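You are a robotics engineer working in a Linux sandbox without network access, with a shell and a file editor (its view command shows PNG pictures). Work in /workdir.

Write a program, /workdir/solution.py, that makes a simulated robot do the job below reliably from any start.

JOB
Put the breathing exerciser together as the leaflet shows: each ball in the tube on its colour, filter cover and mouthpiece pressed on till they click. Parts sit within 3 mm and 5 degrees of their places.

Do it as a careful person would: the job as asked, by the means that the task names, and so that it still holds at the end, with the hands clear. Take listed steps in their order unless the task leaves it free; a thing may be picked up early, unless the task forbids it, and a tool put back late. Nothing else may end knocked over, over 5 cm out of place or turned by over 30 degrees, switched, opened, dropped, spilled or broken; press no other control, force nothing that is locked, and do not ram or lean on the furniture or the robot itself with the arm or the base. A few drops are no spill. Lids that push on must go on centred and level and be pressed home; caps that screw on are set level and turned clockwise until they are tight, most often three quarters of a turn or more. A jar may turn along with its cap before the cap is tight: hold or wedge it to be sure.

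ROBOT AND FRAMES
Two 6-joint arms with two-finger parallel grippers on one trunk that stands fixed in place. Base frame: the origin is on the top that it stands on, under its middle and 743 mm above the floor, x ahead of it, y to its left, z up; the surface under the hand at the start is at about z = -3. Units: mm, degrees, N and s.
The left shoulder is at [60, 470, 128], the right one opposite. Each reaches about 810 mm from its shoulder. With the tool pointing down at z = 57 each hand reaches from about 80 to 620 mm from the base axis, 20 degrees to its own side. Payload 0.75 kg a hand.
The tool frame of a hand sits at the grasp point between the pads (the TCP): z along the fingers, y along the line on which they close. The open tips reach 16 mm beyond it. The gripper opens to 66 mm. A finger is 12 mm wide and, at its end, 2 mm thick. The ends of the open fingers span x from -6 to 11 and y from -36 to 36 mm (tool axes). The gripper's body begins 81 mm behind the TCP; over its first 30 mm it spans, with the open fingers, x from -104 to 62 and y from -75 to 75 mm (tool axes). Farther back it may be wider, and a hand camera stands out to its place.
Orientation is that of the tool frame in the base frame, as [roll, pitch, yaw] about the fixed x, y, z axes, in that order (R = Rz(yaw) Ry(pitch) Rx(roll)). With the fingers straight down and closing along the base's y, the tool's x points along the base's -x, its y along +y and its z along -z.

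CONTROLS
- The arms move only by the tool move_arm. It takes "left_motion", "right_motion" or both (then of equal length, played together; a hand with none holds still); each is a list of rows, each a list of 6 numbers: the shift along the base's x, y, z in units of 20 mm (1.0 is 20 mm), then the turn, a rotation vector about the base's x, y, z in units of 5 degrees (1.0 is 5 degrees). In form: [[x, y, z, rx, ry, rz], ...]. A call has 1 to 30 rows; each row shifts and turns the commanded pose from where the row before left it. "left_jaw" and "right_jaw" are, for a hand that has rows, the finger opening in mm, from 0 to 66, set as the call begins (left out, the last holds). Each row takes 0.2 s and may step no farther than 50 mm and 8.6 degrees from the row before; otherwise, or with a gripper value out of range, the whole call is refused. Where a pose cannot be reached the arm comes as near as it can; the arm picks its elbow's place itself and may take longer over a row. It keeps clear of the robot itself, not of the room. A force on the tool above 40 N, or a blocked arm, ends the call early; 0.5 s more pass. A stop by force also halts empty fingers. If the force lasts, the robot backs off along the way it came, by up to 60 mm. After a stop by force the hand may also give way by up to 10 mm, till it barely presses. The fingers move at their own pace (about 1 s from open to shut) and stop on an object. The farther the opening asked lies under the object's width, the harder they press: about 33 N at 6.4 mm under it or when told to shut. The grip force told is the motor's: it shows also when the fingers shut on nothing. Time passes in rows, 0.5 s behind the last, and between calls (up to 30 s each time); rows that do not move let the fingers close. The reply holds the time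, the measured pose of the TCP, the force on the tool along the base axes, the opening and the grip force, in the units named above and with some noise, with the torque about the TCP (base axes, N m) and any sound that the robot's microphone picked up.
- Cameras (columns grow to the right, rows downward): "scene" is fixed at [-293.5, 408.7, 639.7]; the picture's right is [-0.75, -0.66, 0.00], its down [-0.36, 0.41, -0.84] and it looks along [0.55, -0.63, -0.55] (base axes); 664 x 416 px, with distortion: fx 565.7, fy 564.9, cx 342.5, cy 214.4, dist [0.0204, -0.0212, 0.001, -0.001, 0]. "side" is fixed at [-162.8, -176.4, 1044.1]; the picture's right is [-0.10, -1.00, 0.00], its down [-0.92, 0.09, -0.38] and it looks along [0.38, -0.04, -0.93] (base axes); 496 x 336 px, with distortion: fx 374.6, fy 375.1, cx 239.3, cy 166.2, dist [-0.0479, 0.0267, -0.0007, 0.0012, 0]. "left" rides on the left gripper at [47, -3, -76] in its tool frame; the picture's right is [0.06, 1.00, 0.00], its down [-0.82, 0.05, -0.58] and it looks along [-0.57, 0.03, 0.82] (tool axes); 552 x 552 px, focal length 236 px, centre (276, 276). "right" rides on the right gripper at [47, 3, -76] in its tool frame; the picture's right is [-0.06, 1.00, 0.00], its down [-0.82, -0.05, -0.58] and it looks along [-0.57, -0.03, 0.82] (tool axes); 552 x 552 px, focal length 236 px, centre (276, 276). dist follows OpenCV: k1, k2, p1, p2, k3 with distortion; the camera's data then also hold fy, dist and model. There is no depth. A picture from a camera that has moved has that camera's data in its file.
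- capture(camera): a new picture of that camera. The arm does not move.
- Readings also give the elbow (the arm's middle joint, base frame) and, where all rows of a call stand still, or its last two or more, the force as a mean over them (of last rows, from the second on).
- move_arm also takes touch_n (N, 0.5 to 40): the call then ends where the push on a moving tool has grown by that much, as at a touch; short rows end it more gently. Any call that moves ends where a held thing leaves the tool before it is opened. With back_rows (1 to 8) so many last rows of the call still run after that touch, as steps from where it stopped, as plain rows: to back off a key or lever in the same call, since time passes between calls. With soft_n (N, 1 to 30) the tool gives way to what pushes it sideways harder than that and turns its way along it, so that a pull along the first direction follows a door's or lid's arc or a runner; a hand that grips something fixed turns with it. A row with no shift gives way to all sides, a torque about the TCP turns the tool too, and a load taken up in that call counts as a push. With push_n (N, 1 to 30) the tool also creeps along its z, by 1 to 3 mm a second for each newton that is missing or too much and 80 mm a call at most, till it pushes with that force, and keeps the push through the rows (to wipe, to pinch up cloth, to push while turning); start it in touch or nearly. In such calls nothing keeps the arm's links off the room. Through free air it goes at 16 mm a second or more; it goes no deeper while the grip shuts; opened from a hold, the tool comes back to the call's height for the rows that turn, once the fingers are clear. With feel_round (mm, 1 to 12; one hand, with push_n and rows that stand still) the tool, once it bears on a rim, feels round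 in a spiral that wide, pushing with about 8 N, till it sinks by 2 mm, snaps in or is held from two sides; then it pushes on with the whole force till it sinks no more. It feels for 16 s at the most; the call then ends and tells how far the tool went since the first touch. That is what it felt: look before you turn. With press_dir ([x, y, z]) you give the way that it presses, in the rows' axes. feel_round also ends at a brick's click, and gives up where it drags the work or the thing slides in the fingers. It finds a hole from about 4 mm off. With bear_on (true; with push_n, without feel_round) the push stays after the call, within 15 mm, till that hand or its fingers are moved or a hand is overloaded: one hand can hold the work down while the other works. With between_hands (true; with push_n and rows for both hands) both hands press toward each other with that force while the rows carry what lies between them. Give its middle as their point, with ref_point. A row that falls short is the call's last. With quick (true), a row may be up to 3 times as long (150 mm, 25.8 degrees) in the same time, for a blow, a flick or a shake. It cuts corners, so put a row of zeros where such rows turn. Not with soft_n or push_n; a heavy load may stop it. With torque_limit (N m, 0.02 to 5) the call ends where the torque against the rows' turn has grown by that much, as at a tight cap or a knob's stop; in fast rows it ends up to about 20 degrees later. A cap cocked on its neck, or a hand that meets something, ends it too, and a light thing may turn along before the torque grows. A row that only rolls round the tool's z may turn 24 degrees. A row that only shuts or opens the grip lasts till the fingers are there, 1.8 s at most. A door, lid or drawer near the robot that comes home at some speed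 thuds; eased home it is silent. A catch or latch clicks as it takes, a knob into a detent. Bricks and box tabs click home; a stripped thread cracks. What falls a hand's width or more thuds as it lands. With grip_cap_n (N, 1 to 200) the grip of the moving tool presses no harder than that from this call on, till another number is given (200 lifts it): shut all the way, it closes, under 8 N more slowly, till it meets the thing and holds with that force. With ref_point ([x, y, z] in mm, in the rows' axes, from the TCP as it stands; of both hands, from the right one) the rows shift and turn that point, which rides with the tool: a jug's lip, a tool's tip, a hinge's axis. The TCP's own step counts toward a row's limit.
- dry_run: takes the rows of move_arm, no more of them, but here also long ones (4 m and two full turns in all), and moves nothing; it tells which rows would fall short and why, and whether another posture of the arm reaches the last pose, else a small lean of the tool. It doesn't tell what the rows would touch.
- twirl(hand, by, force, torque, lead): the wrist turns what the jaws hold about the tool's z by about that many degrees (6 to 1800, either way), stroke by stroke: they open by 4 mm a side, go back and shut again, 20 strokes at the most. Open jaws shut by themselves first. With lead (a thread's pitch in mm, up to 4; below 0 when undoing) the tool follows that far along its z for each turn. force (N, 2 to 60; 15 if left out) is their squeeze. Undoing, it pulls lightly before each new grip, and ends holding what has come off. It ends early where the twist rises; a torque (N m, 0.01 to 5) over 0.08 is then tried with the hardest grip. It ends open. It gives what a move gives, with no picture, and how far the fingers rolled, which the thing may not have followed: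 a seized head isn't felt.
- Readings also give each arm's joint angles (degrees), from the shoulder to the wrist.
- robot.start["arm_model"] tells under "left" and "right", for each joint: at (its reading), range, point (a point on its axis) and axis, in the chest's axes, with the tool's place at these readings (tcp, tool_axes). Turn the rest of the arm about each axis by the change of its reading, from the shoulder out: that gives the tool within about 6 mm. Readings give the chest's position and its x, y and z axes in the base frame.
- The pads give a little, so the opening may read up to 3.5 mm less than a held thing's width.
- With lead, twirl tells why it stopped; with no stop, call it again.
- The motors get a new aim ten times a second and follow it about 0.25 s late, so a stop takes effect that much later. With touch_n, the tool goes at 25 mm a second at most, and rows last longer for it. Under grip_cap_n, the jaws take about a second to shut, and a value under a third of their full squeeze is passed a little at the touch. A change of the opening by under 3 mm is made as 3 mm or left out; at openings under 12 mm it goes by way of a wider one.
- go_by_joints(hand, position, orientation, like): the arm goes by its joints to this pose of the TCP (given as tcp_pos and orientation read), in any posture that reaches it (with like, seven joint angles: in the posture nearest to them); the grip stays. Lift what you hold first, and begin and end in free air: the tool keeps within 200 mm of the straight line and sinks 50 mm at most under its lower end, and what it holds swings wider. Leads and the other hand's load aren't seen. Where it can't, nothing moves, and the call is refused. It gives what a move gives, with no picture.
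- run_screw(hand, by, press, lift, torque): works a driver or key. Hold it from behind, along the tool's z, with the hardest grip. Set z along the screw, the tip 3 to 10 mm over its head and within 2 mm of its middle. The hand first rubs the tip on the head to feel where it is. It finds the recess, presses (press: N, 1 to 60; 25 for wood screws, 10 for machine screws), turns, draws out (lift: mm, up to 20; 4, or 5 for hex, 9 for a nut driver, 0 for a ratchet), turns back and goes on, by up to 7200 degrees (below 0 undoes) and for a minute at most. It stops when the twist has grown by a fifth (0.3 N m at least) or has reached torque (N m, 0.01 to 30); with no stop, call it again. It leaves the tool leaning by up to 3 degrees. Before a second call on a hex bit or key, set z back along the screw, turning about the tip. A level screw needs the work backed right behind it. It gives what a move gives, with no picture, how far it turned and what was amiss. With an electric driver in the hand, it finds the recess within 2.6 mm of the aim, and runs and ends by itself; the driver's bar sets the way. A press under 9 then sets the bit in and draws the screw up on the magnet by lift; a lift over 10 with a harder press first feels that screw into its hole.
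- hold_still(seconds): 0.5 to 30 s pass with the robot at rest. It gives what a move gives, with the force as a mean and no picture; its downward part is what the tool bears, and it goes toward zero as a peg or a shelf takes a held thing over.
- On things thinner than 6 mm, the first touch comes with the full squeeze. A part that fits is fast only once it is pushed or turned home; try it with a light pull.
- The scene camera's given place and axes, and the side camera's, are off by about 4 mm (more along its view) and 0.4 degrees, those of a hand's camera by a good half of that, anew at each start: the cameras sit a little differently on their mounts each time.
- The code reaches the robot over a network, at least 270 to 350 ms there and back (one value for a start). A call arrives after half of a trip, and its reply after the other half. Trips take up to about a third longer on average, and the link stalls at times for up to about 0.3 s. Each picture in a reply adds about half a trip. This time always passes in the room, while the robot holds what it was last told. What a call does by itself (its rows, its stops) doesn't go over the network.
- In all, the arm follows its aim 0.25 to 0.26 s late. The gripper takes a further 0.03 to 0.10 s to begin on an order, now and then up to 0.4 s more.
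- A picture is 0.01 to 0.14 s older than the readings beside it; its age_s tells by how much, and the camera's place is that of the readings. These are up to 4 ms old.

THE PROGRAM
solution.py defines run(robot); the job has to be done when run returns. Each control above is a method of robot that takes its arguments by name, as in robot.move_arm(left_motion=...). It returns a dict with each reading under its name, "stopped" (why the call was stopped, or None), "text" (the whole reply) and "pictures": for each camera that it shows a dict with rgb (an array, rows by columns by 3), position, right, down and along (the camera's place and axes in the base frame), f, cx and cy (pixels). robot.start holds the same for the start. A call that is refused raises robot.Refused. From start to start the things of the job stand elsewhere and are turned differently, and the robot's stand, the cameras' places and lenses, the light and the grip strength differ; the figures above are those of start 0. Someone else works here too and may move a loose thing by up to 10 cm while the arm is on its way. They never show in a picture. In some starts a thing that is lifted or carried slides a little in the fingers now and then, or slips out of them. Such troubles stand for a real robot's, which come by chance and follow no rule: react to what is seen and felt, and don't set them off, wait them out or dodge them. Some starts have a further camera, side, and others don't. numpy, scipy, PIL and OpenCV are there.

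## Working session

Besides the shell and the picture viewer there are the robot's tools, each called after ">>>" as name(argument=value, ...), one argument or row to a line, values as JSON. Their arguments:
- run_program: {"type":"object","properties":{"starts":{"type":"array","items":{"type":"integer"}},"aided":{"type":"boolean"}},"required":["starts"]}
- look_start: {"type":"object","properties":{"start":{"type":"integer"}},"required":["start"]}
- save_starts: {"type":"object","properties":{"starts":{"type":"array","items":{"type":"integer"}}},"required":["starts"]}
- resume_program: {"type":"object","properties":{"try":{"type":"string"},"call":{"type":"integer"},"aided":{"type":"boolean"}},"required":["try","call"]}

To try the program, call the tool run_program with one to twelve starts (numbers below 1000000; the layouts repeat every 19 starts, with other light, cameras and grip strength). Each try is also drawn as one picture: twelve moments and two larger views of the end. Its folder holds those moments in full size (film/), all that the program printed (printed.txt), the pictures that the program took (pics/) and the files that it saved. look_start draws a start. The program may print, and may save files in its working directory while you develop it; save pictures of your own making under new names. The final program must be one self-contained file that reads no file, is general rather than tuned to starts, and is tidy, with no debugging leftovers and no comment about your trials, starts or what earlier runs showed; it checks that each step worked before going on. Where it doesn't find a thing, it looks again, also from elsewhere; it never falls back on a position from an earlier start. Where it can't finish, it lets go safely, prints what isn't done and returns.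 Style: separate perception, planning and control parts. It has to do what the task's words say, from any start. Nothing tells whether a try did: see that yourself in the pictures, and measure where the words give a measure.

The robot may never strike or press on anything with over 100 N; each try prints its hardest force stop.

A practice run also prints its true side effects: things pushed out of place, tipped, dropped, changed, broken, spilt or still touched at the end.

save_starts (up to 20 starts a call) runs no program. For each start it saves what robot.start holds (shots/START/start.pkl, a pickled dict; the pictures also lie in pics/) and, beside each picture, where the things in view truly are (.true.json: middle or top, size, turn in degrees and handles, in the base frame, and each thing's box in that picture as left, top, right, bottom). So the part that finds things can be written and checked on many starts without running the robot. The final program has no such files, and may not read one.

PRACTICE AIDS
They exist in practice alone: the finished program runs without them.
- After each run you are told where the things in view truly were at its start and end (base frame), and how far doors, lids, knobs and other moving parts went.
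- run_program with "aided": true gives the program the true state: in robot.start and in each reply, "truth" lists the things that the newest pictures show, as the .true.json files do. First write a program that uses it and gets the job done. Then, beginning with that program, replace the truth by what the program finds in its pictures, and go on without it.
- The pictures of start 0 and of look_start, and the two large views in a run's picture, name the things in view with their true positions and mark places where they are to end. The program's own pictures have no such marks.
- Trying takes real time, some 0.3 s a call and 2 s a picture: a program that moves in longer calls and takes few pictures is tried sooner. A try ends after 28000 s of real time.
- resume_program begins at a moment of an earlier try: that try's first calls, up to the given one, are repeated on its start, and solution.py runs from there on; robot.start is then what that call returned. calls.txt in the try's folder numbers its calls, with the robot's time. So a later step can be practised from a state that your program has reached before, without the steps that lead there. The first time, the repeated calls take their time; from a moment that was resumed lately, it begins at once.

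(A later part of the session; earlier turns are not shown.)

```bash
cd /workdir && cat src/f_fitting.py src/g_search.py src/h_world.py
```

```text
# ======================================================================================
# Perception: fitting shapes to the edges in pictures
# ======================================================================================

CONTRASTS = np.float32([(2, -2, 0), (0, -2, 2), (0.33, 0.33, 0.33)])


def unhidden(points, eye, others):
    """Which of the points none of the other things hides from the eye."""
    sight, free = unit(eye - points), np.ones(len(points), bool)
    for other in others:
        size = norm(other.shape.half_size)
        nearest = ((other.middle - points) * sight).sum(1)
        close = (norm(np.cross(other.middle - points, sight)) < size + 2) & (nearest > -size)
        if close.any():
            steps = np.maximum(nearest[close, None] + np.arange(-size, size, 4), 3)
            lines = points[close, None] + sight[close, None] * steps[..., None]
            free[close] &= other.distance(lines).min(1) > 0.7
    return free


def visible_edges(thing, view, others, most=600):
    """Edge points that show in a view, the way across each, and the label within outlines."""
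    points, first, second = thing.shape.edges.transpose(1, 0, 2)
    sight = unit(apply(inverse(thing.pose), view.pose[None, :3, 3]) - points)
    a, b = (first * sight).sum(1), (second * sight).sum(1)
    outline = a * b < 0
    keep = outline | (np.minimum(a, b) > 0.08) & ((first * second).sum(1) < 0.8)
    keep &= np.random.default_rng(0).random(len(keep)) * keep.sum() < most
    labels = np.array([LABEL[colour] for colour in thing.shape.edge_colours]) * outline
    across = unit(np.cross(np.cross(first, second), sight))
    across *= np.where((across * (first + second)).sum(1, keepdims=True) < 0, -1, 1)
    steps = np.arange(1, min(100, 2 * norm(thing.shape.half_size)), 1.7)[:, None]
    lines = (points + 0.15 * across)[keep, None] + sight[keep, None] * steps
    keep[keep] = ~thing.shape.contains(lines).any(1)
    points = apply(thing.pose, points)
    keep &= apply(inverse(view.pose), points)[:, Z] > 20
    keep[keep] = unhidden(points[keep], view.pose[:3, 3], others)
    return points[keep], across[keep] @ thing.pose[:3, :3].T, labels[keep]


def edge_candidates(thing, view, others, frame, reach, most):
    """Searches across each visible edge for changes of colour, up to reach mm either way.

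    Returns their offsets in pixels and their likelihoods, and by how many pixels each edge
    moves as the thing shifts and turns in the given frame.
    """
    points, across, labels = visible_edges(thing, view, others, most)
    if len(points) < 8:
        return None
    local, normals = apply(inverse(view.pose), points), across @ view.pose[:3, :2]
    scale = view.lens[0, 0] / local[:, Z] / norm(normals)
    pixels, normals = view.pixels(local), unit(normals)
    half = int(4 * (3.5 + reach * np.median(scale)))
    offsets = np.arange(-half, half + 1) / 4
    lanes = pixels[:, None] + normals[:, None] * offsets[:, None]
    sideways = (normals[:, ::-1] * [1, -1])[:, None]
    profile = sum(np.float32(sample(view.rgb, lanes + k * sideways)) for k in (-1, 0, 1)) / 3
    change = ndimage.gaussian_filter1d(profile, 2.5, axis=1, order=1, mode="nearest") * 4
    strength = norm(change @ CONTRASTS.T) / (profile.mean() + 20)
    shown = ndimage.minimum_filter1d(sample(view.clear, lanes), 13) > 0
    strength *= (strength == ndimage.maximum_filter1d(strength, 7)) & shown
    own = np.float32(sample(view.labels, lanes, cv2.INTER_NEAREST) == labels[:, None])
    drop = -ndimage.gaussian_filter1d(own * (labels > 0)[:, None], 8, order=1) * 20
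    likelihood = strength ** 2 / (strength ** 2 + 0.03 ** 2) * (0.4 + 0.6 * np.clip(drop, -0.5, 1))
    best = np.argsort(-likelihood, 1)[:, :6]
    slopes = np.c_[across @ frame[:3, :3], np.cross(points - frame[:3, 3], across) @ frame[:3, :3]]
    keep = shown[:, half]
    return (offsets[best][keep], np.take_along_axis(likelihood, best, 1)[keep],
            (slopes * scale[:, None])[keep])


def settle(offsets, likelihood, slopes, expected, spread, reach):
    """The step that best puts the edges on candidates, and the share of them that lie on one."""
    scale = norm(slopes[:, :3])[:, None]
    trial = np.minimum(spread, reach / 2 / (np.sqrt(((slopes / scale) ** 2).mean(0)) + 1e-9))
    steps = np.random.default_rng(0).normal(size=(min(1 + 3 * int(reach - 1), 20), 6)) * trial * 0.7
    steps[0] = 0
    for width in np.geomspace(reach / 4, 0.15, 12):
        blur = np.hypot(0.45, width * scale)
        miss = offsets - (steps @ slopes.T)[..., None]
        odds = likelihood * np.exp(-0.5 * (miss / blur) ** 2) / 0.1
        weight = odds / (1 + odds.sum(2, keepdims=True)) / (2 * blur) ** 2
        normal = (slopes.T * weight.sum(2)[:, None]) @ slopes + np.diag(spread ** -2)
        pull = (weight * offsets).sum(2) @ slopes + expected / spread ** 2
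        steps = np.linalg.solve(normal, pull[..., None])[..., 0]
    merit = np.log1p(odds.sum(2)).sum(1) / 4 - 0.5 * norm((steps - expected) / spread) ** 2
    return steps[merit.argmax()], np.minimum(odds[merit.argmax()].sum(1) / 3, 1).mean()


def fit(thing, views, spread, reach, others=(), frame=None):
    """Moves a thing onto its edges in the views. Returns it and the share of edges found.

    spread tells how far it may shift (mm) and turn (degrees) in the frame, which by default
    has the base frame's axes and lies in the thing's middle.
    """
    frame = make_pose(position=thing.middle) if frame is None else frame
    spread = np.array(spread) * np.repeat([1, DEG], 3)
    in_frame, moved, support = inverse(frame) @ thing.pose, np.zeros(6), 0.0
    for lane, most in ((reach, 600), (max(reach / 3, 1.5), 900), (1.0, 2000)):
        pivot = frame @ shift(*moved[:3])
        found = [edge_candidates(thing, view, others, pivot, lane, most / len(views))
                 for view in views]
        found = [np.vstack(part) for part in zip(*filter(None, found))]
        if not found or len(found[0]) < 12:
            return thing, 0.0
        step, support = settle(*found, -moved, spread, lane)
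        moved += step
        thing = Thing(thing.shape, frame @ nudge(np.eye(4), moved) @ in_frame)
    return thing, support


# ======================================================================================
# Perception: finding things
# ======================================================================================

CELL = 3.0
TABLE_LOW, TABLE_HIGH = np.array([-60.0, -780.0]), np.array([780.0, 720.0])
# What there is to find, in the order of search, and the rating from which it counts as seen.
INVENTORY = {BASE: 1, BOARD: 1, BRIDGE: 1, MOUTHPIECE: 1, **dict.fromkeys(BALLS.values(), 1),
             FILTER: 1, TUBE: 3, COVER: 1}
LEAST_RATING = dict.fromkeys(INVENTORY, 0.38) | {BASE: 0.25, TUBE: 0.22}


class ColourMap:
    """Tells, for level slices over the table, where the views agree on a colour."""

    def __init__(self, views):
        self.views, self.slices = views, {}

    def slice(self, height):
        if height not in self.slices:
            size = tuple(((TABLE_HIGH - TABLE_LOW) / CELL).astype(int))
            to_base = np.array([[CELL, 0, TABLE_LOW[X]], [0, CELL, TABLE_LOW[Y]],
                                [0, 0, height], [0, 0, 1]])
            votes = np.zeros((len(LABEL) + 1,) + size[::-1], np.float32)
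            rows, columns = np.indices(size[::-1])
            for view in self.views:
                warp = view.lens @ inverse(view.pose)[:3] @ to_base
                labels = cv2.warpPerspective(view.labels, warp, size,
                                             flags=cv2.INTER_NEAREST | cv2.WARP_INVERSE_MAP)
                depth = warp[2, 0] * columns + warp[2, 1] * rows + warp[2, 2]
                votes[labels, rows, columns] += (depth > 30) * 300 / np.maximum(depth, 300)
            self.slices[height] = votes / (votes[1:].sum(0) + 0.4)
        return self.slices[height]

    @cached_property
    def table(self):
        """1 within the outline of the wooden top."""
        wood = np.uint8(self.slice(0)[LABEL["wood"]] > 0.5)
        patches = cv2.findContours(cv2.erode(wood, np.ones((3, 3))), cv2.RETR_EXTERNAL,
                                   cv2.CHAIN_APPROX_SIMPLE)[0]
        patches = [patch for patch in patches if cv2.contourArea(patch) > 1000]
        return cv2.fillConvexPoly(0 * wood, cv2.convexHull(np.vstack(patches)), 1) if patches else wood

    def candidates(self, shape, rest, known, count):
        """The likeliest places for a shape in one attitude, away from the known things."""
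        turned = not shape.is_round or abs(rest[Z, Z]) < 0.9
        radius = norm(shape.half_size)
        yaws = np.linspace(0, np.pi, int(6 + radius / 5) if turned else 1, endpoint=False)
        span = np.arange(-int(radius / CELL) - 4, int(radius / CELL) + 5) * CELL
        level = Thing(shape, rest).middle[Z]
        heights = [level * 0.5, level, level * 1.6] if level > 40 else [
            apply(rest, UP[None] * shape.solids[0].profile[:, 1].mean())[0, Z]]
        scores = []
        for yaw in yaws:
            thing, score = Thing(shape, turn(Z, yaw) @ rest), 0
            for height in heights:
                gaps = thing.distance(grid(span, span, [height])).reshape(len(span), -1).T
                inside, around = gaps < -1, (gaps > 3) & (gaps < 12)
                votes = self.slice(5 * round(height / 5 + 0.6))[LABEL[shape.colour]]
                score += cv2.filter2D(votes, -1, inside / inside.sum() - around / around.sum())
            scores.append(score / len(heights))
        best, yaw, found = np.max(scores, 0) * self.table, yaws[np.argmax(scores, 0)], []
        peaks = np.argwhere((best > 0.18) & (best == ndimage.maximum_filter(best, 7)))
        for row, column in sorted(peaks, key=lambda peak: -best[tuple(peak)]):
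            place = shift(*(TABLE_LOW + CELL * np.array([column, row])))
            thing = Thing(shape, place @ turn(Z, yaw[row, column]) @ rest)
            if len(found) < count and not overlaps(thing, known + found):
                found.append(thing)
        return found


def core_points(thing):
    """Points that lie well inside a thing's main solid."""
    solid = max(thing.shape.solids, key=lambda s: (s.radius + sum(s.core)) * (s.top - s.bottom))
    sizes = np.r_[np.add(solid.core, solid.radius * 0.6), (solid.top - solid.bottom) / 2]
    points = grid(*[np.linspace(-0.7, 0.7, 3 + int(size / 15)) * size for size in sizes])
    return apply(thing.pose, points + UP * (solid.top + solid.bottom) / 2)


def overlaps(thing, others):
    return any(np.mean(other.distance(core_points(thing)) < 0) > 0.25
               or np.mean(thing.distance(core_points(other)) < 0) > 0.5 for other in others)


def best_views(thing, views, others, count):
    """The views that show most of a thing, and largest."""
    points = core_points(thing)
    worth = [np.mean((view.labels_at(points) > 0) & unhidden(points, view.pose[:3, 3], others))
             / norm(view.pose[:3, 3] - thing.middle) for view in views]
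    return [views[k] for k in np.argsort(worth)[::-1][:count] if worth[k] > 0]


def colour_share(thing, views, others):
    """How much of what shows of a thing has its colour; None if too little of it shows."""
    points = core_points(thing)
    labels = np.concatenate([view.labels_at(points)[unhidden(points, view.pose[:3, 3], others)]
                             for view in views])
    labels = labels[labels > 0]
    if len(labels) < 0.3 * len(points):
        return None
    share = np.mean(labels == LABEL[thing.shape.colour])
    return share + 0.5 * (thing.shape is TUBE) * np.mean(labels == LABEL["white"])


def fit_resting(thing, views, others, reach, slack=1.0):
    """Fits a thing that rests on something level, and rates how well it shows from 0 to 1.

    slack is the doubt in its height.
    """
    thing, support = fit(thing, views, [8, 8, slack, slack / 5, slack / 5, 8], reach, others)
    return thing, support * (colour_share(thing, views, others) or 0)


def search(shape, colours, known, count, slack):
    """Up to count things of a shape beside the known ones, best first."""
    rated = []
    for rest, handicap in zip(shape.rests, (1, 0.93, 0.93)):
        upright = abs(rest[Z, Z]) > 0.9
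        ends_differ = shape in (BASE, BOARD) or not (upright or shape in (TUBE, FILTER))
        for guess in colours.candidates(shape, rest, known, count + 1):
            guess.pose[Z, 3] += ground_under(guess, known)
            views = best_views(guess, colours.views, known, 5)
            about = make_pose(position=guess.middle)
            for yaw in (0, np.pi)[:1 + ends_differ] if views else ():
                thing = Thing(shape, about @ turn(Z, yaw) @ inverse(about) @ guess.pose)
                thing, rating = fit_resting(thing, views, known, 9, slack)
                rated.append((handicap * rating, thing))
    found = []
    for rating, thing in sorted(rated, key=lambda pair: -pair[0]):
        if rating > LEAST_RATING[shape] and len(found) < count and not overlaps(thing, known + found):
            found.append(thing)
    return found


def ground_under(thing, known):
    foot = np.array([[*thing.middle[:2], BOARD_PLATE / 2]])
    return max((other.shape.solids[0].top for other in known
                if other.shape in (BOARD, BASE) and other.distance(foot)[0] < 1), default=0.0)


def find_leaflet(points, views):
    """The leaflet's stand, from the points that lie in a plane with its lean; None if none do."""
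    points = points[(points[:, Z] > 5) & (points[:, Z] < 275) & (norm(points) < 1000)]
    frames = turn(Z, np.arange(0, 360, 0.5) * DEG) @ turn(X, np.pi / 2 - LEAFLET_LEAN)
    best = None
    for frame in frames:
        local = apply(inverse(frame), points)
        near = abs(local[:, None, Z] - local[:, Z]) < 4
        if near.any() and (best is None or near.sum(1).max() > len(best[1])):
            best = frame, local[near[near.sum(1).argmax()]]
    if best is None or len(best[1]) < 25:
        return None
    sheet = Thing(LEAFLET, best[0] @ shift(*np.percentile(best[1], (1, 99), axis=0).mean(0)))
    sheet, _ = fit(sheet, best_views(sheet, views, [], 6), [30, 15, 1, 0.5, 0.5, 1], 35,
                   frame=sheet.pose)
    return Thing(STAND, sheet.pose)


class World:
    """What is known of the table. Once it is levelled, the table's top is at z = 0."""

    def __init__(self):
        self.fixtures = ([Thing(MAST, np.eye(4))]
                         + [Thing(PEDESTAL, shift(*SHOULDER[hand][:2])) for hand in HANDS])
        self.loose = []
        self.seated = []
        self.in_hand = []

    def of_shape(self, shape):
        return [thing for thing in self.loose if thing.shape is shape]

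    @property
    def base(self):
        return self.of_shape(BASE)[0]

    def in_seat(self, seat):
        return Thing(seat.shape, self.base.pose @ shift(*seat.place))

    def things(self, but=None):
        assembled = [self.in_seat(seat) for seat in self.seated if self.of_shape(BASE)]
        return self.fixtures + assembled + [thing for thing in self.loose if thing is not but]

    def find_fixtures(self, views, points):
        stand = find_leaflet(points, views)
        self.fixtures += [stand] if stand else []
        for pot in ColourMap(views).candidates(POT, POT.rests[0], self.fixtures, 1):
            self.fixtures.append(Thing(PLANT, pot.pose))

    def find_missing(self, views, slack=1.5):
        colours = ColourMap(views)
        for shape, count in INVENTORY.items():
            count -= len(self.of_shape(shape)) + sum(seat.shape is shape for seat in self.seated)
            if count > 0:
                self.loose += search(shape, colours, self.things(), count, slack)

    def track(self, thing, views, reach):
        """Updates a thing from new views. Tells if it is there, or None if they don't show it."""
        others = self.things(but=thing) + self.in_hand
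        views = best_views(thing, views, others, 5)
        if not views or colour_share(thing, views, others) is None:
            return None
        fitted, rating = fit_resting(thing, views, others, reach)
        if rating < 0.7 * LEAST_RATING[thing.shape]:
            return False
        thing.pose = fitted.pose
        return True

    def refresh(self, views):
        self.loose = [thing for thing in self.loose if self.track(thing, views, 6) is not False]
        self.find_missing(views)

    def level(self):
        """Moves everything so that the things' feet lie at z = 0, and returns that move."""
        places = np.array([[*thing.middle[:2], 1] for thing in self.loose]).reshape(-1, 3)
        heights = np.array([thing.lowest - ground_under(thing, self.things(but=thing))
                            if thing.shape.is_round else thing.pose[Z, 3] for thing in self.loose])
        weights = np.ones(len(heights))
        for _ in range(8):
            plane = np.linalg.solve((places.T * weights) @ places + np.diag([5e3, 5e3, 1e-2]),
                                    (places.T * weights) @ heights)
            weights = 1 / (1 + (places @ plane - heights) ** 2)
        move = nudge(np.eye(4), [0, 0, -plane[2], -plane[1], plane[0], 0])
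        for thing in self.loose + self.fixtures[3:]:
            thing.pose = move @ thing.pose
        for thing in self.loose:
            thing.pose = steadied(thing, ground_under(thing, self.things(but=thing)))
        return move


def steadied(thing, ground):
    """The pose nearest to a thing's in which it rests on level ground of the given height."""
    rest = max(thing.shape.rests, key=lambda rest: rest[Z, :3] @ thing.pose[Z, :3])
    about = make_pose(position=thing.middle)
    rise = ground + Thing(thing.shape, rest).middle[Z] - thing.middle[Z]
    step = np.r_[rise * UP, swing(thing.pose[:3, :3] @ rest[Z, :3], UP)]
    return nudge(about, step) @ inverse(about) @ thing.pose
```

```bash
cd /workdir && cat src/i_planning.py src/j_control.py
```

```text
# ======================================================================================
# Planning
# ======================================================================================

PAD_X, TIP_Z = 3.7, 16.0
STAND_OFF, LIFT, HOVER = 60.0, 28.0, 20.0
# Cross sections of a finger: z, least and most x, least and most y, and the room it is given.
FINGER_SECTIONS = np.array([(16, -1.4, 8.8, 0, 2, 0.5), (-4, -7.8, 12.7, 1.5, 9.3, 2),
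                            (-46, -26, 28, 4, 26, 4), (-78, -22, 25, 5, 27, 5)])
# Spheres (x, y, z, radius) round the rest of the hand.
HAND_BODY = np.vstack([grid((-11, 11), (-58, -29, 0, 29, 58), (-95,), (23,)),
                       [(52, 0, -84, 21), (-55, 0, -116, 34), (-94, 0, -116, 36)],
                       grid((0,), (0,), (-135, -170, -205), (45,))])


@dataclass
class Hold:
    """How a shape is gripped: its width, the pads' heights on it, and the tips' lead on those."""

    width: float
    heights: tuple
    lead: float

    @property
    def opening(self):
        return self.width + 15


HOLDS = {TUBE: Hold(28, (85, 65, 45), 8), BRIDGE: Hold(38, (18,), 6), FILTER: Hold(24, (20.5,), 4),
         COVER: Hold(40, (19,), 8), MOUTHPIECE: Hold(23, (25, 36), 7),
         **dict.fromkeys(BALLS.values(), Hold(20, (10,), 5))}


@cache
def grasps(shape):
    """Tool poses on a shape. Those in one row differ only by a symmetry of the shape."""
    hold = HOLDS[shape]
    spins = np.arange(0, 360, 15 if shape.is_round else 180) * DEG
    height, pitch = grid(hold.heights, np.arange(-110, 111, 10) * DEG).T[:, :, None]
    poses = (shift(z=height) @ turn(Z, spins) @ turn(Y, np.pi + pitch)
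             @ shift(-PAD_X, 0, hold.lead - TIP_Z))
    return poses.reshape(1, -1, 4, 4) if shape in BALLS.values() else poses


def hand_spheres(gap, held=None):
    """Spheres (x, y, z, radius) in the tool frame that stand for the hand and what it holds."""
    spheres = [HAND_BODY]
    for z in (16, 10, 3, -5, -14, -24, -35, -46, -60, -76):
        x0, x1, y0, y1, room = (np.interp(-z, -FINGER_SECTIONS[:, 0], column)
                                for column in FINGER_SECTIONS[:, 1:].T)
        across = np.outer((-1, 1), gap / 2 + np.array([y0, y1])).ravel()
        spheres.append(grid(np.linspace(x0, x1, 2 + int((x1 - x0) / 18)), across, [z], [room]))
    if held:
        points = np.vstack([solid.edges(12)[:, 0] for solid in held.shape.solids])
        spheres.append(np.c_[apply(held.pose, points), np.ones(len(points))])
    return np.vstack(spheres)


def clearances(model, joints, spheres, things):
    """For each set of joints, the arm's room (up to 40 mm) to the table and to each thing."""
    frames = model.frames(joints)
    elbow, wrist = frames[:, 2, None, :3, 3], frames[:, 3, None, :3, 3]
    forearm = elbow + (wrist - elbow) * np.linspace(0, 0.85, 6)[:, None]
    points = np.concatenate([apply(frames[:, 6], spheres[:, :3]), forearm], 1)
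    radii = np.broadcast_to(np.r_[spheres[:, 3], np.full(6, 52.0)], points.shape[:2])
    rooms = np.full((len(joints), 1 + len(things)), 40.0)
    rooms[:, 0] = np.minimum((points[..., Z] - radii).min(1), 40)
    for k, thing in enumerate(things):
        away = points - thing.middle
        near = np.einsum("nmi,nmi->nm", away, away) < (norm(thing.shape.half_size) + 40 + radii) ** 2
        np.minimum.at(rooms[:, k + 1], near.nonzero()[0], thing.distance(points[near]) - radii[near])
    return rooms


def stay_costs(model, tools, rise, spheres, things):
    """How awkward it is to work at each tool pose, to back off from it and to rise from it."""
    stack = np.stack([tools, tools @ shift(z=-15), tools @ shift(z=-STAND_OFF),
                      shift(z=rise / 2) @ tools, shift(z=rise) @ tools], 1)
    tilt = np.arccos(np.clip(-tools[:, Z, Z], -1, 1))
    joints = nominal_joints(model.hand, stack)
    good = ((joint_margin(joints).min(1) > -4 * DEG) & (tilt < 85 * DEG)).nonzero()[0]
    costs = np.full(len(tools), np.inf)
    if len(good):
        joints = model.joints(stack[good])
        margin = joint_margin(joints).min(1) / DEG
        fine = (margin > 0) & (np.ptp(joints, axis=1).max(1) < 45 * DEG)
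        good, joints, margin = good[fine], joints[fine], margin[fine]
        rooms = clearances(model, joints.reshape(-1, 6), spheres, things)
        rooms = rooms.reshape(len(good), stack.shape[1], 1 + len(things)).min(1)
        crowding = np.where(rooms > 0, 4 / (1 + abs(rooms)) - 4 / 41, np.inf).sum(1)
        twist = joints[:, 0, 3] ** 2 + joints[:, 0, 5] ** 2
        costs[good] = crowding + 4 / (3 + margin) + (tilt[good] / (60 * DEG)) ** 2 + 0.04 * twist
    return costs


def best_grasps(model, thing, rise, things, rows=slice(None)):
    """For each row of grasps on a thing, the least cost and the tool pose that has it."""
    tools = thing.pose @ grasps(thing.shape)
    costs = np.full(tools.shape[:2], np.inf)
    costs[rows] = stay_costs(model, tools[rows].reshape(-1, 4, 4), rise,
                             hand_spheres(HOLDS[thing.shape].opening), things
                             ).reshape(-1, tools.shape[1])
    return costs.min(1), tools[range(len(tools)), costs.argmin(1)]


@dataclass
class Transfer:
    """One hand takes the part at the tool pose pick and sets it on the target from place."""

    cost: float
    hand: str
    part: Thing
    pick: np.ndarray
    held: Thing
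    target: Thing
    place: np.ndarray


def cheapest(transfers):
    return min((transfer for transfer in transfers if transfer and np.isfinite(transfer.cost)),
               key=lambda transfer: transfer.cost, default=None)


def plan_transfer(models, part, targets, rise, things):
    """The best way to carry a part to each of the targets, or None where there is none."""
    shape, options = part.shape, [[] for _ in targets]
    ends = [np.eye(4), shift(z=shape.height) @ turn(X, np.pi)][:1 + (shape in (TUBE, FILTER))]
    for model, end in itertools.product(models.values(), ends):
        source = Thing(shape, part.pose @ end)
        if source.pose[Z, Z] < -0.9 and len(ends) > 1:
            continue
        pick_costs, picks = best_grasps(model, source, LIFT, things)
        for target, transfers in zip(targets, options):
            costs, places = best_grasps(model, target, rise, things, np.isfinite(pick_costs))
            costs += pick_costs + 0.3 * np.arange(len(costs)) / len(costs)
            k = costs.argmin()
            transfers.append(Transfer(costs[k], model.hand, part, picks[k],
                                      Thing(shape, inverse(picks[k]) @ source.pose), target, places[k]))
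    return [cheapest(transfers) for transfers in options]


def free_spots(near, things, count):
    """Places on the table, well apart, that have room round them and lie near a point."""
    spots = grid(np.arange(90, 420, 20), np.arange(-400, 341, 20), [10])
    room = np.min([thing.distance(spots) for thing in things], 0)
    chosen = []
    for k in np.argsort(norm(spots - near) - 4 * np.minimum(room, 70)):
        if room[k] > 35 and len(chosen) < count and all(norm(spots[k] - s) > 70 for s in chosen):
            chosen.append(spots[k])
    return [shift(*spot[:2]) for spot in chosen]


def resting_places(shape, spots, rests, things):
    """The shape at each of the spots, in each attitude and at several turns, where it has room."""
    places = []
    for spot, rest in itertools.product(spots, rests):
        span = 360 if rest[Z, Z] < 0.9 else 1 if shape.is_round else 180
        for yaw in range(0, span, 60):
            place = Thing(shape, spot @ turn(Z, yaw * DEG) @ rest)
            points = apply(place.pose, shape.edges[::20, 0])
            if min(thing.distance(points).min() for thing in things) > 15:
                places.append(place)
    return places


def plan_stopover(models, part, target, rise, things):
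    """The best first leg of a transfer by way of the table, for a new hand or a new grip."""
    spots = (free_spots(np.array([220.0, 0, 0]), things, 4) + free_spots(part.middle, things, 2))
    stops = resting_places(part.shape, spots, [np.eye(4)], things)
    firsts = [leg for leg in plan_transfer(models, part, stops, LIFT, things) if leg]
    if not firsts:
        rest = max(part.shape.rests, key=lambda rest: rest[Z, :3] @ part.pose[Z, :3])
        stops = resting_places(part.shape, spots[::2], [rest], things)
        firsts = [leg for leg in plan_transfer(models, part, stops, LIFT, things) if leg]
    firsts = sorted(firsts, key=lambda leg: leg.cost)[:8]
    for leg in firsts:
        second = plan_transfer(models, leg.target, [target], rise, things)[0]
        leg.cost += second.cost if second else 50 + norm(leg.target.middle - target.middle)
    return cheapest(firsts)


def aligned(tool, held, target):
    """The tool pose, turned as little as can be, at which what it holds lies on the target."""
    carried = tool @ held.pose
    if held.shape in BALLS.values():
        spin = np.zeros(3)
    elif held.shape.is_round:
        axis = target.pose[:3, Z]
        either_end = held.shape in (TUBE, FILTER) and carried[:3, Z] @ axis < 0
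        spin = swing(carried[:3, Z], -axis if either_end else axis)
    else:
        spin = min(step_between(carried, target.pose @ turn(Z, np.array([0, np.pi])))[:, 3:], key=norm)
    tool = nudge(tool, np.r_[0, 0, 0, spin])
    return shift(*(target.middle - Thing(held.shape, tool @ held.pose).middle)) @ tool


def shown_share(model, tool, gap, points, others):
    """The share of the points that the hand's camera would see from a tool pose."""
    camera = tool @ model.mount
    local = apply(inverse(camera), points)
    shown = (abs(local[:, :2]) < 1.05 * local[:, Z:]).all(1) & unhidden(points, camera[:3, 3], others)
    slopes = local[:, :2] / np.maximum(local[:, Z:], 1)
    for outline in finger_outlines(model, gap):
        shown &= [cv2.pointPolygonTest(outline, slope, False) < 0 for slope in slopes]
    return shown.mean()


def have_room(model, tools, spheres, things, room):
    """Those of the tool poses that the arm reaches with that much room."""
    joints = model.joints(tools)
    good = joint_margin(joints) > 0
    good[good] = clearances(model, joints[good], spheres, things).min(1) > room
    return tools[good]


def base_lookout(arm, hover, world):
    """A tool pose near hover from which the base shows best past the held part."""
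    offsets = grid((-45, 0, 45), (-45, 0, 45), (5,))
    tools = have_room(arm.model, make_pose(position=offsets) @ hover,
                      hand_spheres(arm.gap, arm.held), world.things(), 10)
    points = apply(world.base.pose, grid(np.linspace(-105, 105, 8), (-40, 8, 40), (PLATE,)))

    def worth(tool):
        others = world.things(but=world.base) + [Thing(arm.held.shape, tool @ arm.held.pose)]
        return (min(shown_share(arm.model, tool, arm.gap, points, others), 0.45)
                - 0.002 * norm(tool[:3, 3] - hover[:3, 3]))

    return max([hover, *tools], key=worth)


def lookouts(model, place, things, count=5):
    """Tool poses, well apart, from which a place and its surroundings show."""
    x, y, z, yaw = grid(np.arange(-240, 241, 80), np.arange(-240, 241, 80), (270, 340, 400),
                        np.arange(0, 360, 45) * DEG).T
    place = place * [1, 1, 0]
    eyes = place + np.c_[x, y, z]
    heading, lean = np.arctan2(-y, -x), np.arctan2(np.hypot(x, y), z)
    tools = (make_pose(position=eyes) @ turn(Z, heading) @ turn(Y, -lean) @ turn(Z, yaw - heading)
             @ turn(Y, np.pi + 8 * DEG) @ shift(*-model.mount[:3, 3]))
    tools = have_room(model, tools, hand_spheres(66), things, 30)
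    joints, chosen = model.joints(tools), []
    strain = 40 * (abs(joints[:, 3]) + abs(joints[:, 5])) + 0.3 * norm(tools[:, :2, 3] - place[:2])
    apart = np.full(len(tools), 200.0)
    for _ in range(min(count, len(tools))):
        chosen.append(tools[np.argmax(apart - strain)])
        apart = np.minimum(apart, norm(tools[:, :2, 3] - chosen[-1][:2, 3]))
    return chosen


def joint_line(start, end):
    return np.linspace(start, end, 2 + int(abs((end - start) * [1, 1, 1, 0.5, 0.5, 0.3]).max() / DEG))


def ways_out(model, joints):
    """The joints themselves, then higher and more drawn-in postures near them."""
    tool = model.tool(joints)
    inward = unit((SHOULDER[model.hand] - tool[:3, 3]) * [1, 1, 0])
    up, back = grid((30, 70, 120, 180), (0, 60, 140)).T[:, :, None]
    raised = model.joints(make_pose(position=up * UP + back * inward) @ tool)
    swung = joints - np.outer((15, 30, 50), [0, DEG, 0, 0, 0, 0])
    return [joints] + [way for way in np.vstack([raised, swung]) if joint_margin(way) > -3 * DEG]


def plan_path(model, start, goal, spheres, things):
    """Joint positions from start to goal that keep off everything, and the room at each."""
    def marks(joints):
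        return apply(model.tool(joints), np.array([(0, 0, 30), (-100, 0, -110), (0, 0, -200)]))

    def distance(first, second):
        return norm(marks(first) - marks(second)).mean(-1)

    end_rooms = clearances(model, np.array([start, goal]), spheres, things)
    starts, goals = ways_out(model, start), ways_out(model, goal)
    nodes = np.array(starts + goals)

    @cache
    def leg(i, j):
        line = joint_line(nodes[i], nodes[j])
        rooms = clearances(model, line, spheres, things)
        wanted = np.minimum(*[room - 2 + 0.1 * distance(line, end)[:, None]
                              for end, room in zip((start, goal), np.minimum(end_rooms, 0.8 * end_rooms))])
        return line, rooms.min(1), (rooms - np.minimum(wanted, 24)).min()

    lengths = distance(nodes[:, None], nodes[None])
    routes = [list(itertools.pairwise((0, i, j, len(starts))))
              for i in range(len(starts)) for j in range(len(starts), len(nodes))]
    routes.sort(key=lambda route: sum(lengths[pair] + 25 * (pair[0] != pair[1]) for pair in route))
    for shortfall in (0, 5):
        for route in routes:
            if all(leg(*route[k])[2] > -shortfall for k in (0, 2, 1)):
                return [np.concatenate([leg(*pair)[k] for pair in route]) for k in (0, 1)]
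    return None


# ======================================================================================
# Control
# ======================================================================================

class Setback(Exception):
    """A step didn't go as planned."""


def tool_reading(reply, hand):
    angles = Rotation.from_euler("xyz", reply[hand + "_orientation"], degrees=True)
    return make_pose(angles.as_matrix(), reply[hand + "_tcp_pos"])


class Arm:
    """Moves one arm, making up for the friction and sag of its joints."""

    ROW_UNITS = np.array([20.0] * 3 + [5 * DEG] * 3)
    # How far the command leads each joint to bear the arm, and how much more to move it.
    SAG = DEG * np.array([0, -1.2, -0.5, 0, 0, 0])
    FRICTION = DEG * np.array([0.1, 0.65, 0.4, 0.15, 0.2, 0.15])
    # N mm for a radian.
    STIFFNESS = 1e3 * np.array([43, 265, 227, 78, 55, 10.4])

    def __init__(self, robot, hand):
        self.robot, self.hand, self.reply = robot, hand, robot.start
        reading = tool_reading(robot.start, hand)
        self.model = ArmModel(hand, inverse(reading) @ picture_pose(robot.start["pictures"][hand]))
        self.ideal = ArmModel(hand)
        self.joints, self.bias = nominal_joints(hand, reading), self.SAG
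        self.command = self.joints + self.SAG - np.sign(self.SAG) * self.FRICTION
        self.held = None
        self.clicked = False

    @property
    def tool(self):
        return self.model.tool(self.joints)

    @property
    def gap(self):
        return self.reply[self.hand + "_finger_gap"]

    @property
    def force(self):
        return np.array(self.reply[self.hand + "_wrist_force"])

    def look(self):
        picture = self.robot.capture(camera=self.hand)["pictures"][self.hand]
        view = View(picture, self.model, self.gap)
        self.joints = view.joints
        return view

    def send(self, commands, **options):
        """Plays joint commands, one to a row."""
        for first in range(0, len(commands), 30):
            chunk = commands[first:first + 30]
            poses = self.ideal.tool(np.vstack([self.command, chunk]))
            rows = step_between(poses[:-1], poses[1:]) / self.ROW_UNITS
            try:
                self.reply = self.robot.move_arm(**{self.hand + "_motion": rows.round(6).tolist()},
                                                 **options)
            except self.robot.Refused as refusal:
                raise Setback(f"a move was refused: {refusal}") from refusal
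            self.joints = nominal_joints(self.hand, tool_reading(self.reply, self.hand))
            self.clicked |= "click" in self.reply["text"].lower()
            self.command = chunk[-1]
            if self.reply["stopped"]:
                self.command = self.joints + self.bias
                raise Setback(self.reply["stopped"])

    def set_gap(self, gap):
        self.send([self.command], **{self.hand + "_jaw": float(gap)})

    def follow(self, path, pace=40.0):
        """Goes through close-set joint positions at up to pace mm a row, easing in and out."""
        start, path = self.joints, np.vstack([self.joints, path])
        poses = self.ideal.tool(path)
        steps = step_between(poses[:-1], poses[1:])
        rows = np.r_[0, np.cumsum(np.maximum(norm(steps[:, :3]) / pace,
                                             norm(steps[:, 3:]) / (7.5 * DEG)))]
        count = int(rows[-1] + 1.0) + (rows[-1] > 2)
        shares = np.ones(count)
        if count > 3:
            shares[[0, -1]] = 0.5
        marks = np.cumsum(shares) / shares.sum() * rows[-1]
        goals = np.array([np.interp(marks, rows, column) for column in path.T]).T
        lead = np.clip(self.command - start, self.bias - self.FRICTION, self.bias + self.FRICTION)
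        commands = [self.command]
        for goal, move in zip(goals, np.diff(np.vstack([start, goals]), axis=0)):
            lead = lead + self.slack(np.sign(move), lead) * np.clip(move / (0.15 * DEG), -1, 1)
            commands += list(self.legal_rows(commands[-1], goal + lead))
        self.send(np.array(commands[1:]))
        self.learn_bias(self.joints - (goals[-2] if count > 1 else start), lead - self.bias)

    def go_straight(self, goal, pace=15.0):
        step = step_between(self.tool, goal)
        shares = np.linspace(0, 1, 2 + int(norm(step[:3]) / 10))[1:, None]
        path = self.model.joints(nudge(self.tool, shares * step))
        if joint_margin(path).min() < -9 * DEG or abs(path - self.joints).max() > 90 * DEG:
            raise Setback("the arm can't reach there")
        self.follow(path, pace)

    def slack(self, direction, lead):
        """How much farther the command must lead each joint for it to move that way."""
        return np.maximum(self.FRICTION + direction * (self.bias - lead), 0)

    def learn_bias(self, moved, driven):
        lead = self.command - self.joints
        sliding = moved * np.sign(driven) > 0.08 * DEG
        bias = np.where(sliding, lead - self.FRICTION * np.sign(moved), self.bias)
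        self.bias = np.clip(bias, lead - self.FRICTION, lead + self.FRICTION)

    def legal_rows(self, start, end):
        step = step_between(self.ideal.tool(start), self.ideal.tool(end))
        count = 1 + int(max(norm(step[:3]) / 49, norm(step[3:]) / (8.5 * DEG)))
        return np.linspace(start, end, count + 1)[1:]

    def home_in(self, goal, point, direction, tolerance):
        """Brings a point of the tool to its goal along a direction, in ever smaller steps.

        Each step prefers the joints that needn't turn back through their friction.
        """
        weights = np.diag([1, 1, 1] + [0.7 / DEG] * 3)
        weights[:3, :3] -= 0.6 * np.outer(direction, direction)
        at, signs = shift(*point), np.array([[1], [-1]])
        for _ in range(16):
            error = step_between(self.tool @ at, goal @ at)
            ahead = error[:3] @ direction
            aside = np.hypot(norm(error[:3] - ahead * direction), 0.4 * norm(error[3:]) / DEG)
            if abs(ahead) < 0.5 + tolerance and aside < tolerance:
                return
            keep = 0 if ahead < 3 * tolerance and aside < 2 * tolerance else 0.35 * ahead
            error[:3] -= direction * max(keep, min(ahead - 0.5, aside - tolerance), 0)
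            effect = weights @ self.model.jacobian(self.joints, (self.tool @ at)[:3, 3])
            lever, slack = norm(effect.T), self.slack(signs, self.command - self.joints)
            effort = lever * (0.03 + 0.1 * np.sqrt(slack * lever))
            moves = nnls(np.vstack([np.hstack([effect, -effect]), np.diag(effort.ravel())]),
                         np.r_[weights @ error, np.zeros(12)])[0].reshape(2, 6)
            drive = (signs * (moves + np.minimum(0.6 * slack, 3 * moves))).sum(0)
            before = self.joints
            self.send([self.command + drive])
            self.learn_bias(self.joints - before, drive)

    def sink(self, distance):
        """Lowers the command without looking at where the arm has got to."""
        jacobian = self.model.jacobian(self.joints, self.tool[:3, 3])
        move = np.linalg.solve(jacobian, [0, 0, -distance, 0, 0, 0])
        slack = self.slack(np.sign(move), self.command - self.joints)
        self.send([self.command + move + np.sign(move) * np.minimum(0.7 * slack, 4 * abs(move))])

    def press(self, point, force):
        """Adds a downward force at a point of the tool, by way of the joints' springiness."""
        torques = self.model.jacobian(self.joints, apply(self.tool, point[None])[0])[Z] * -force
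        self.send([self.command + torques / self.STIFFNESS])
```

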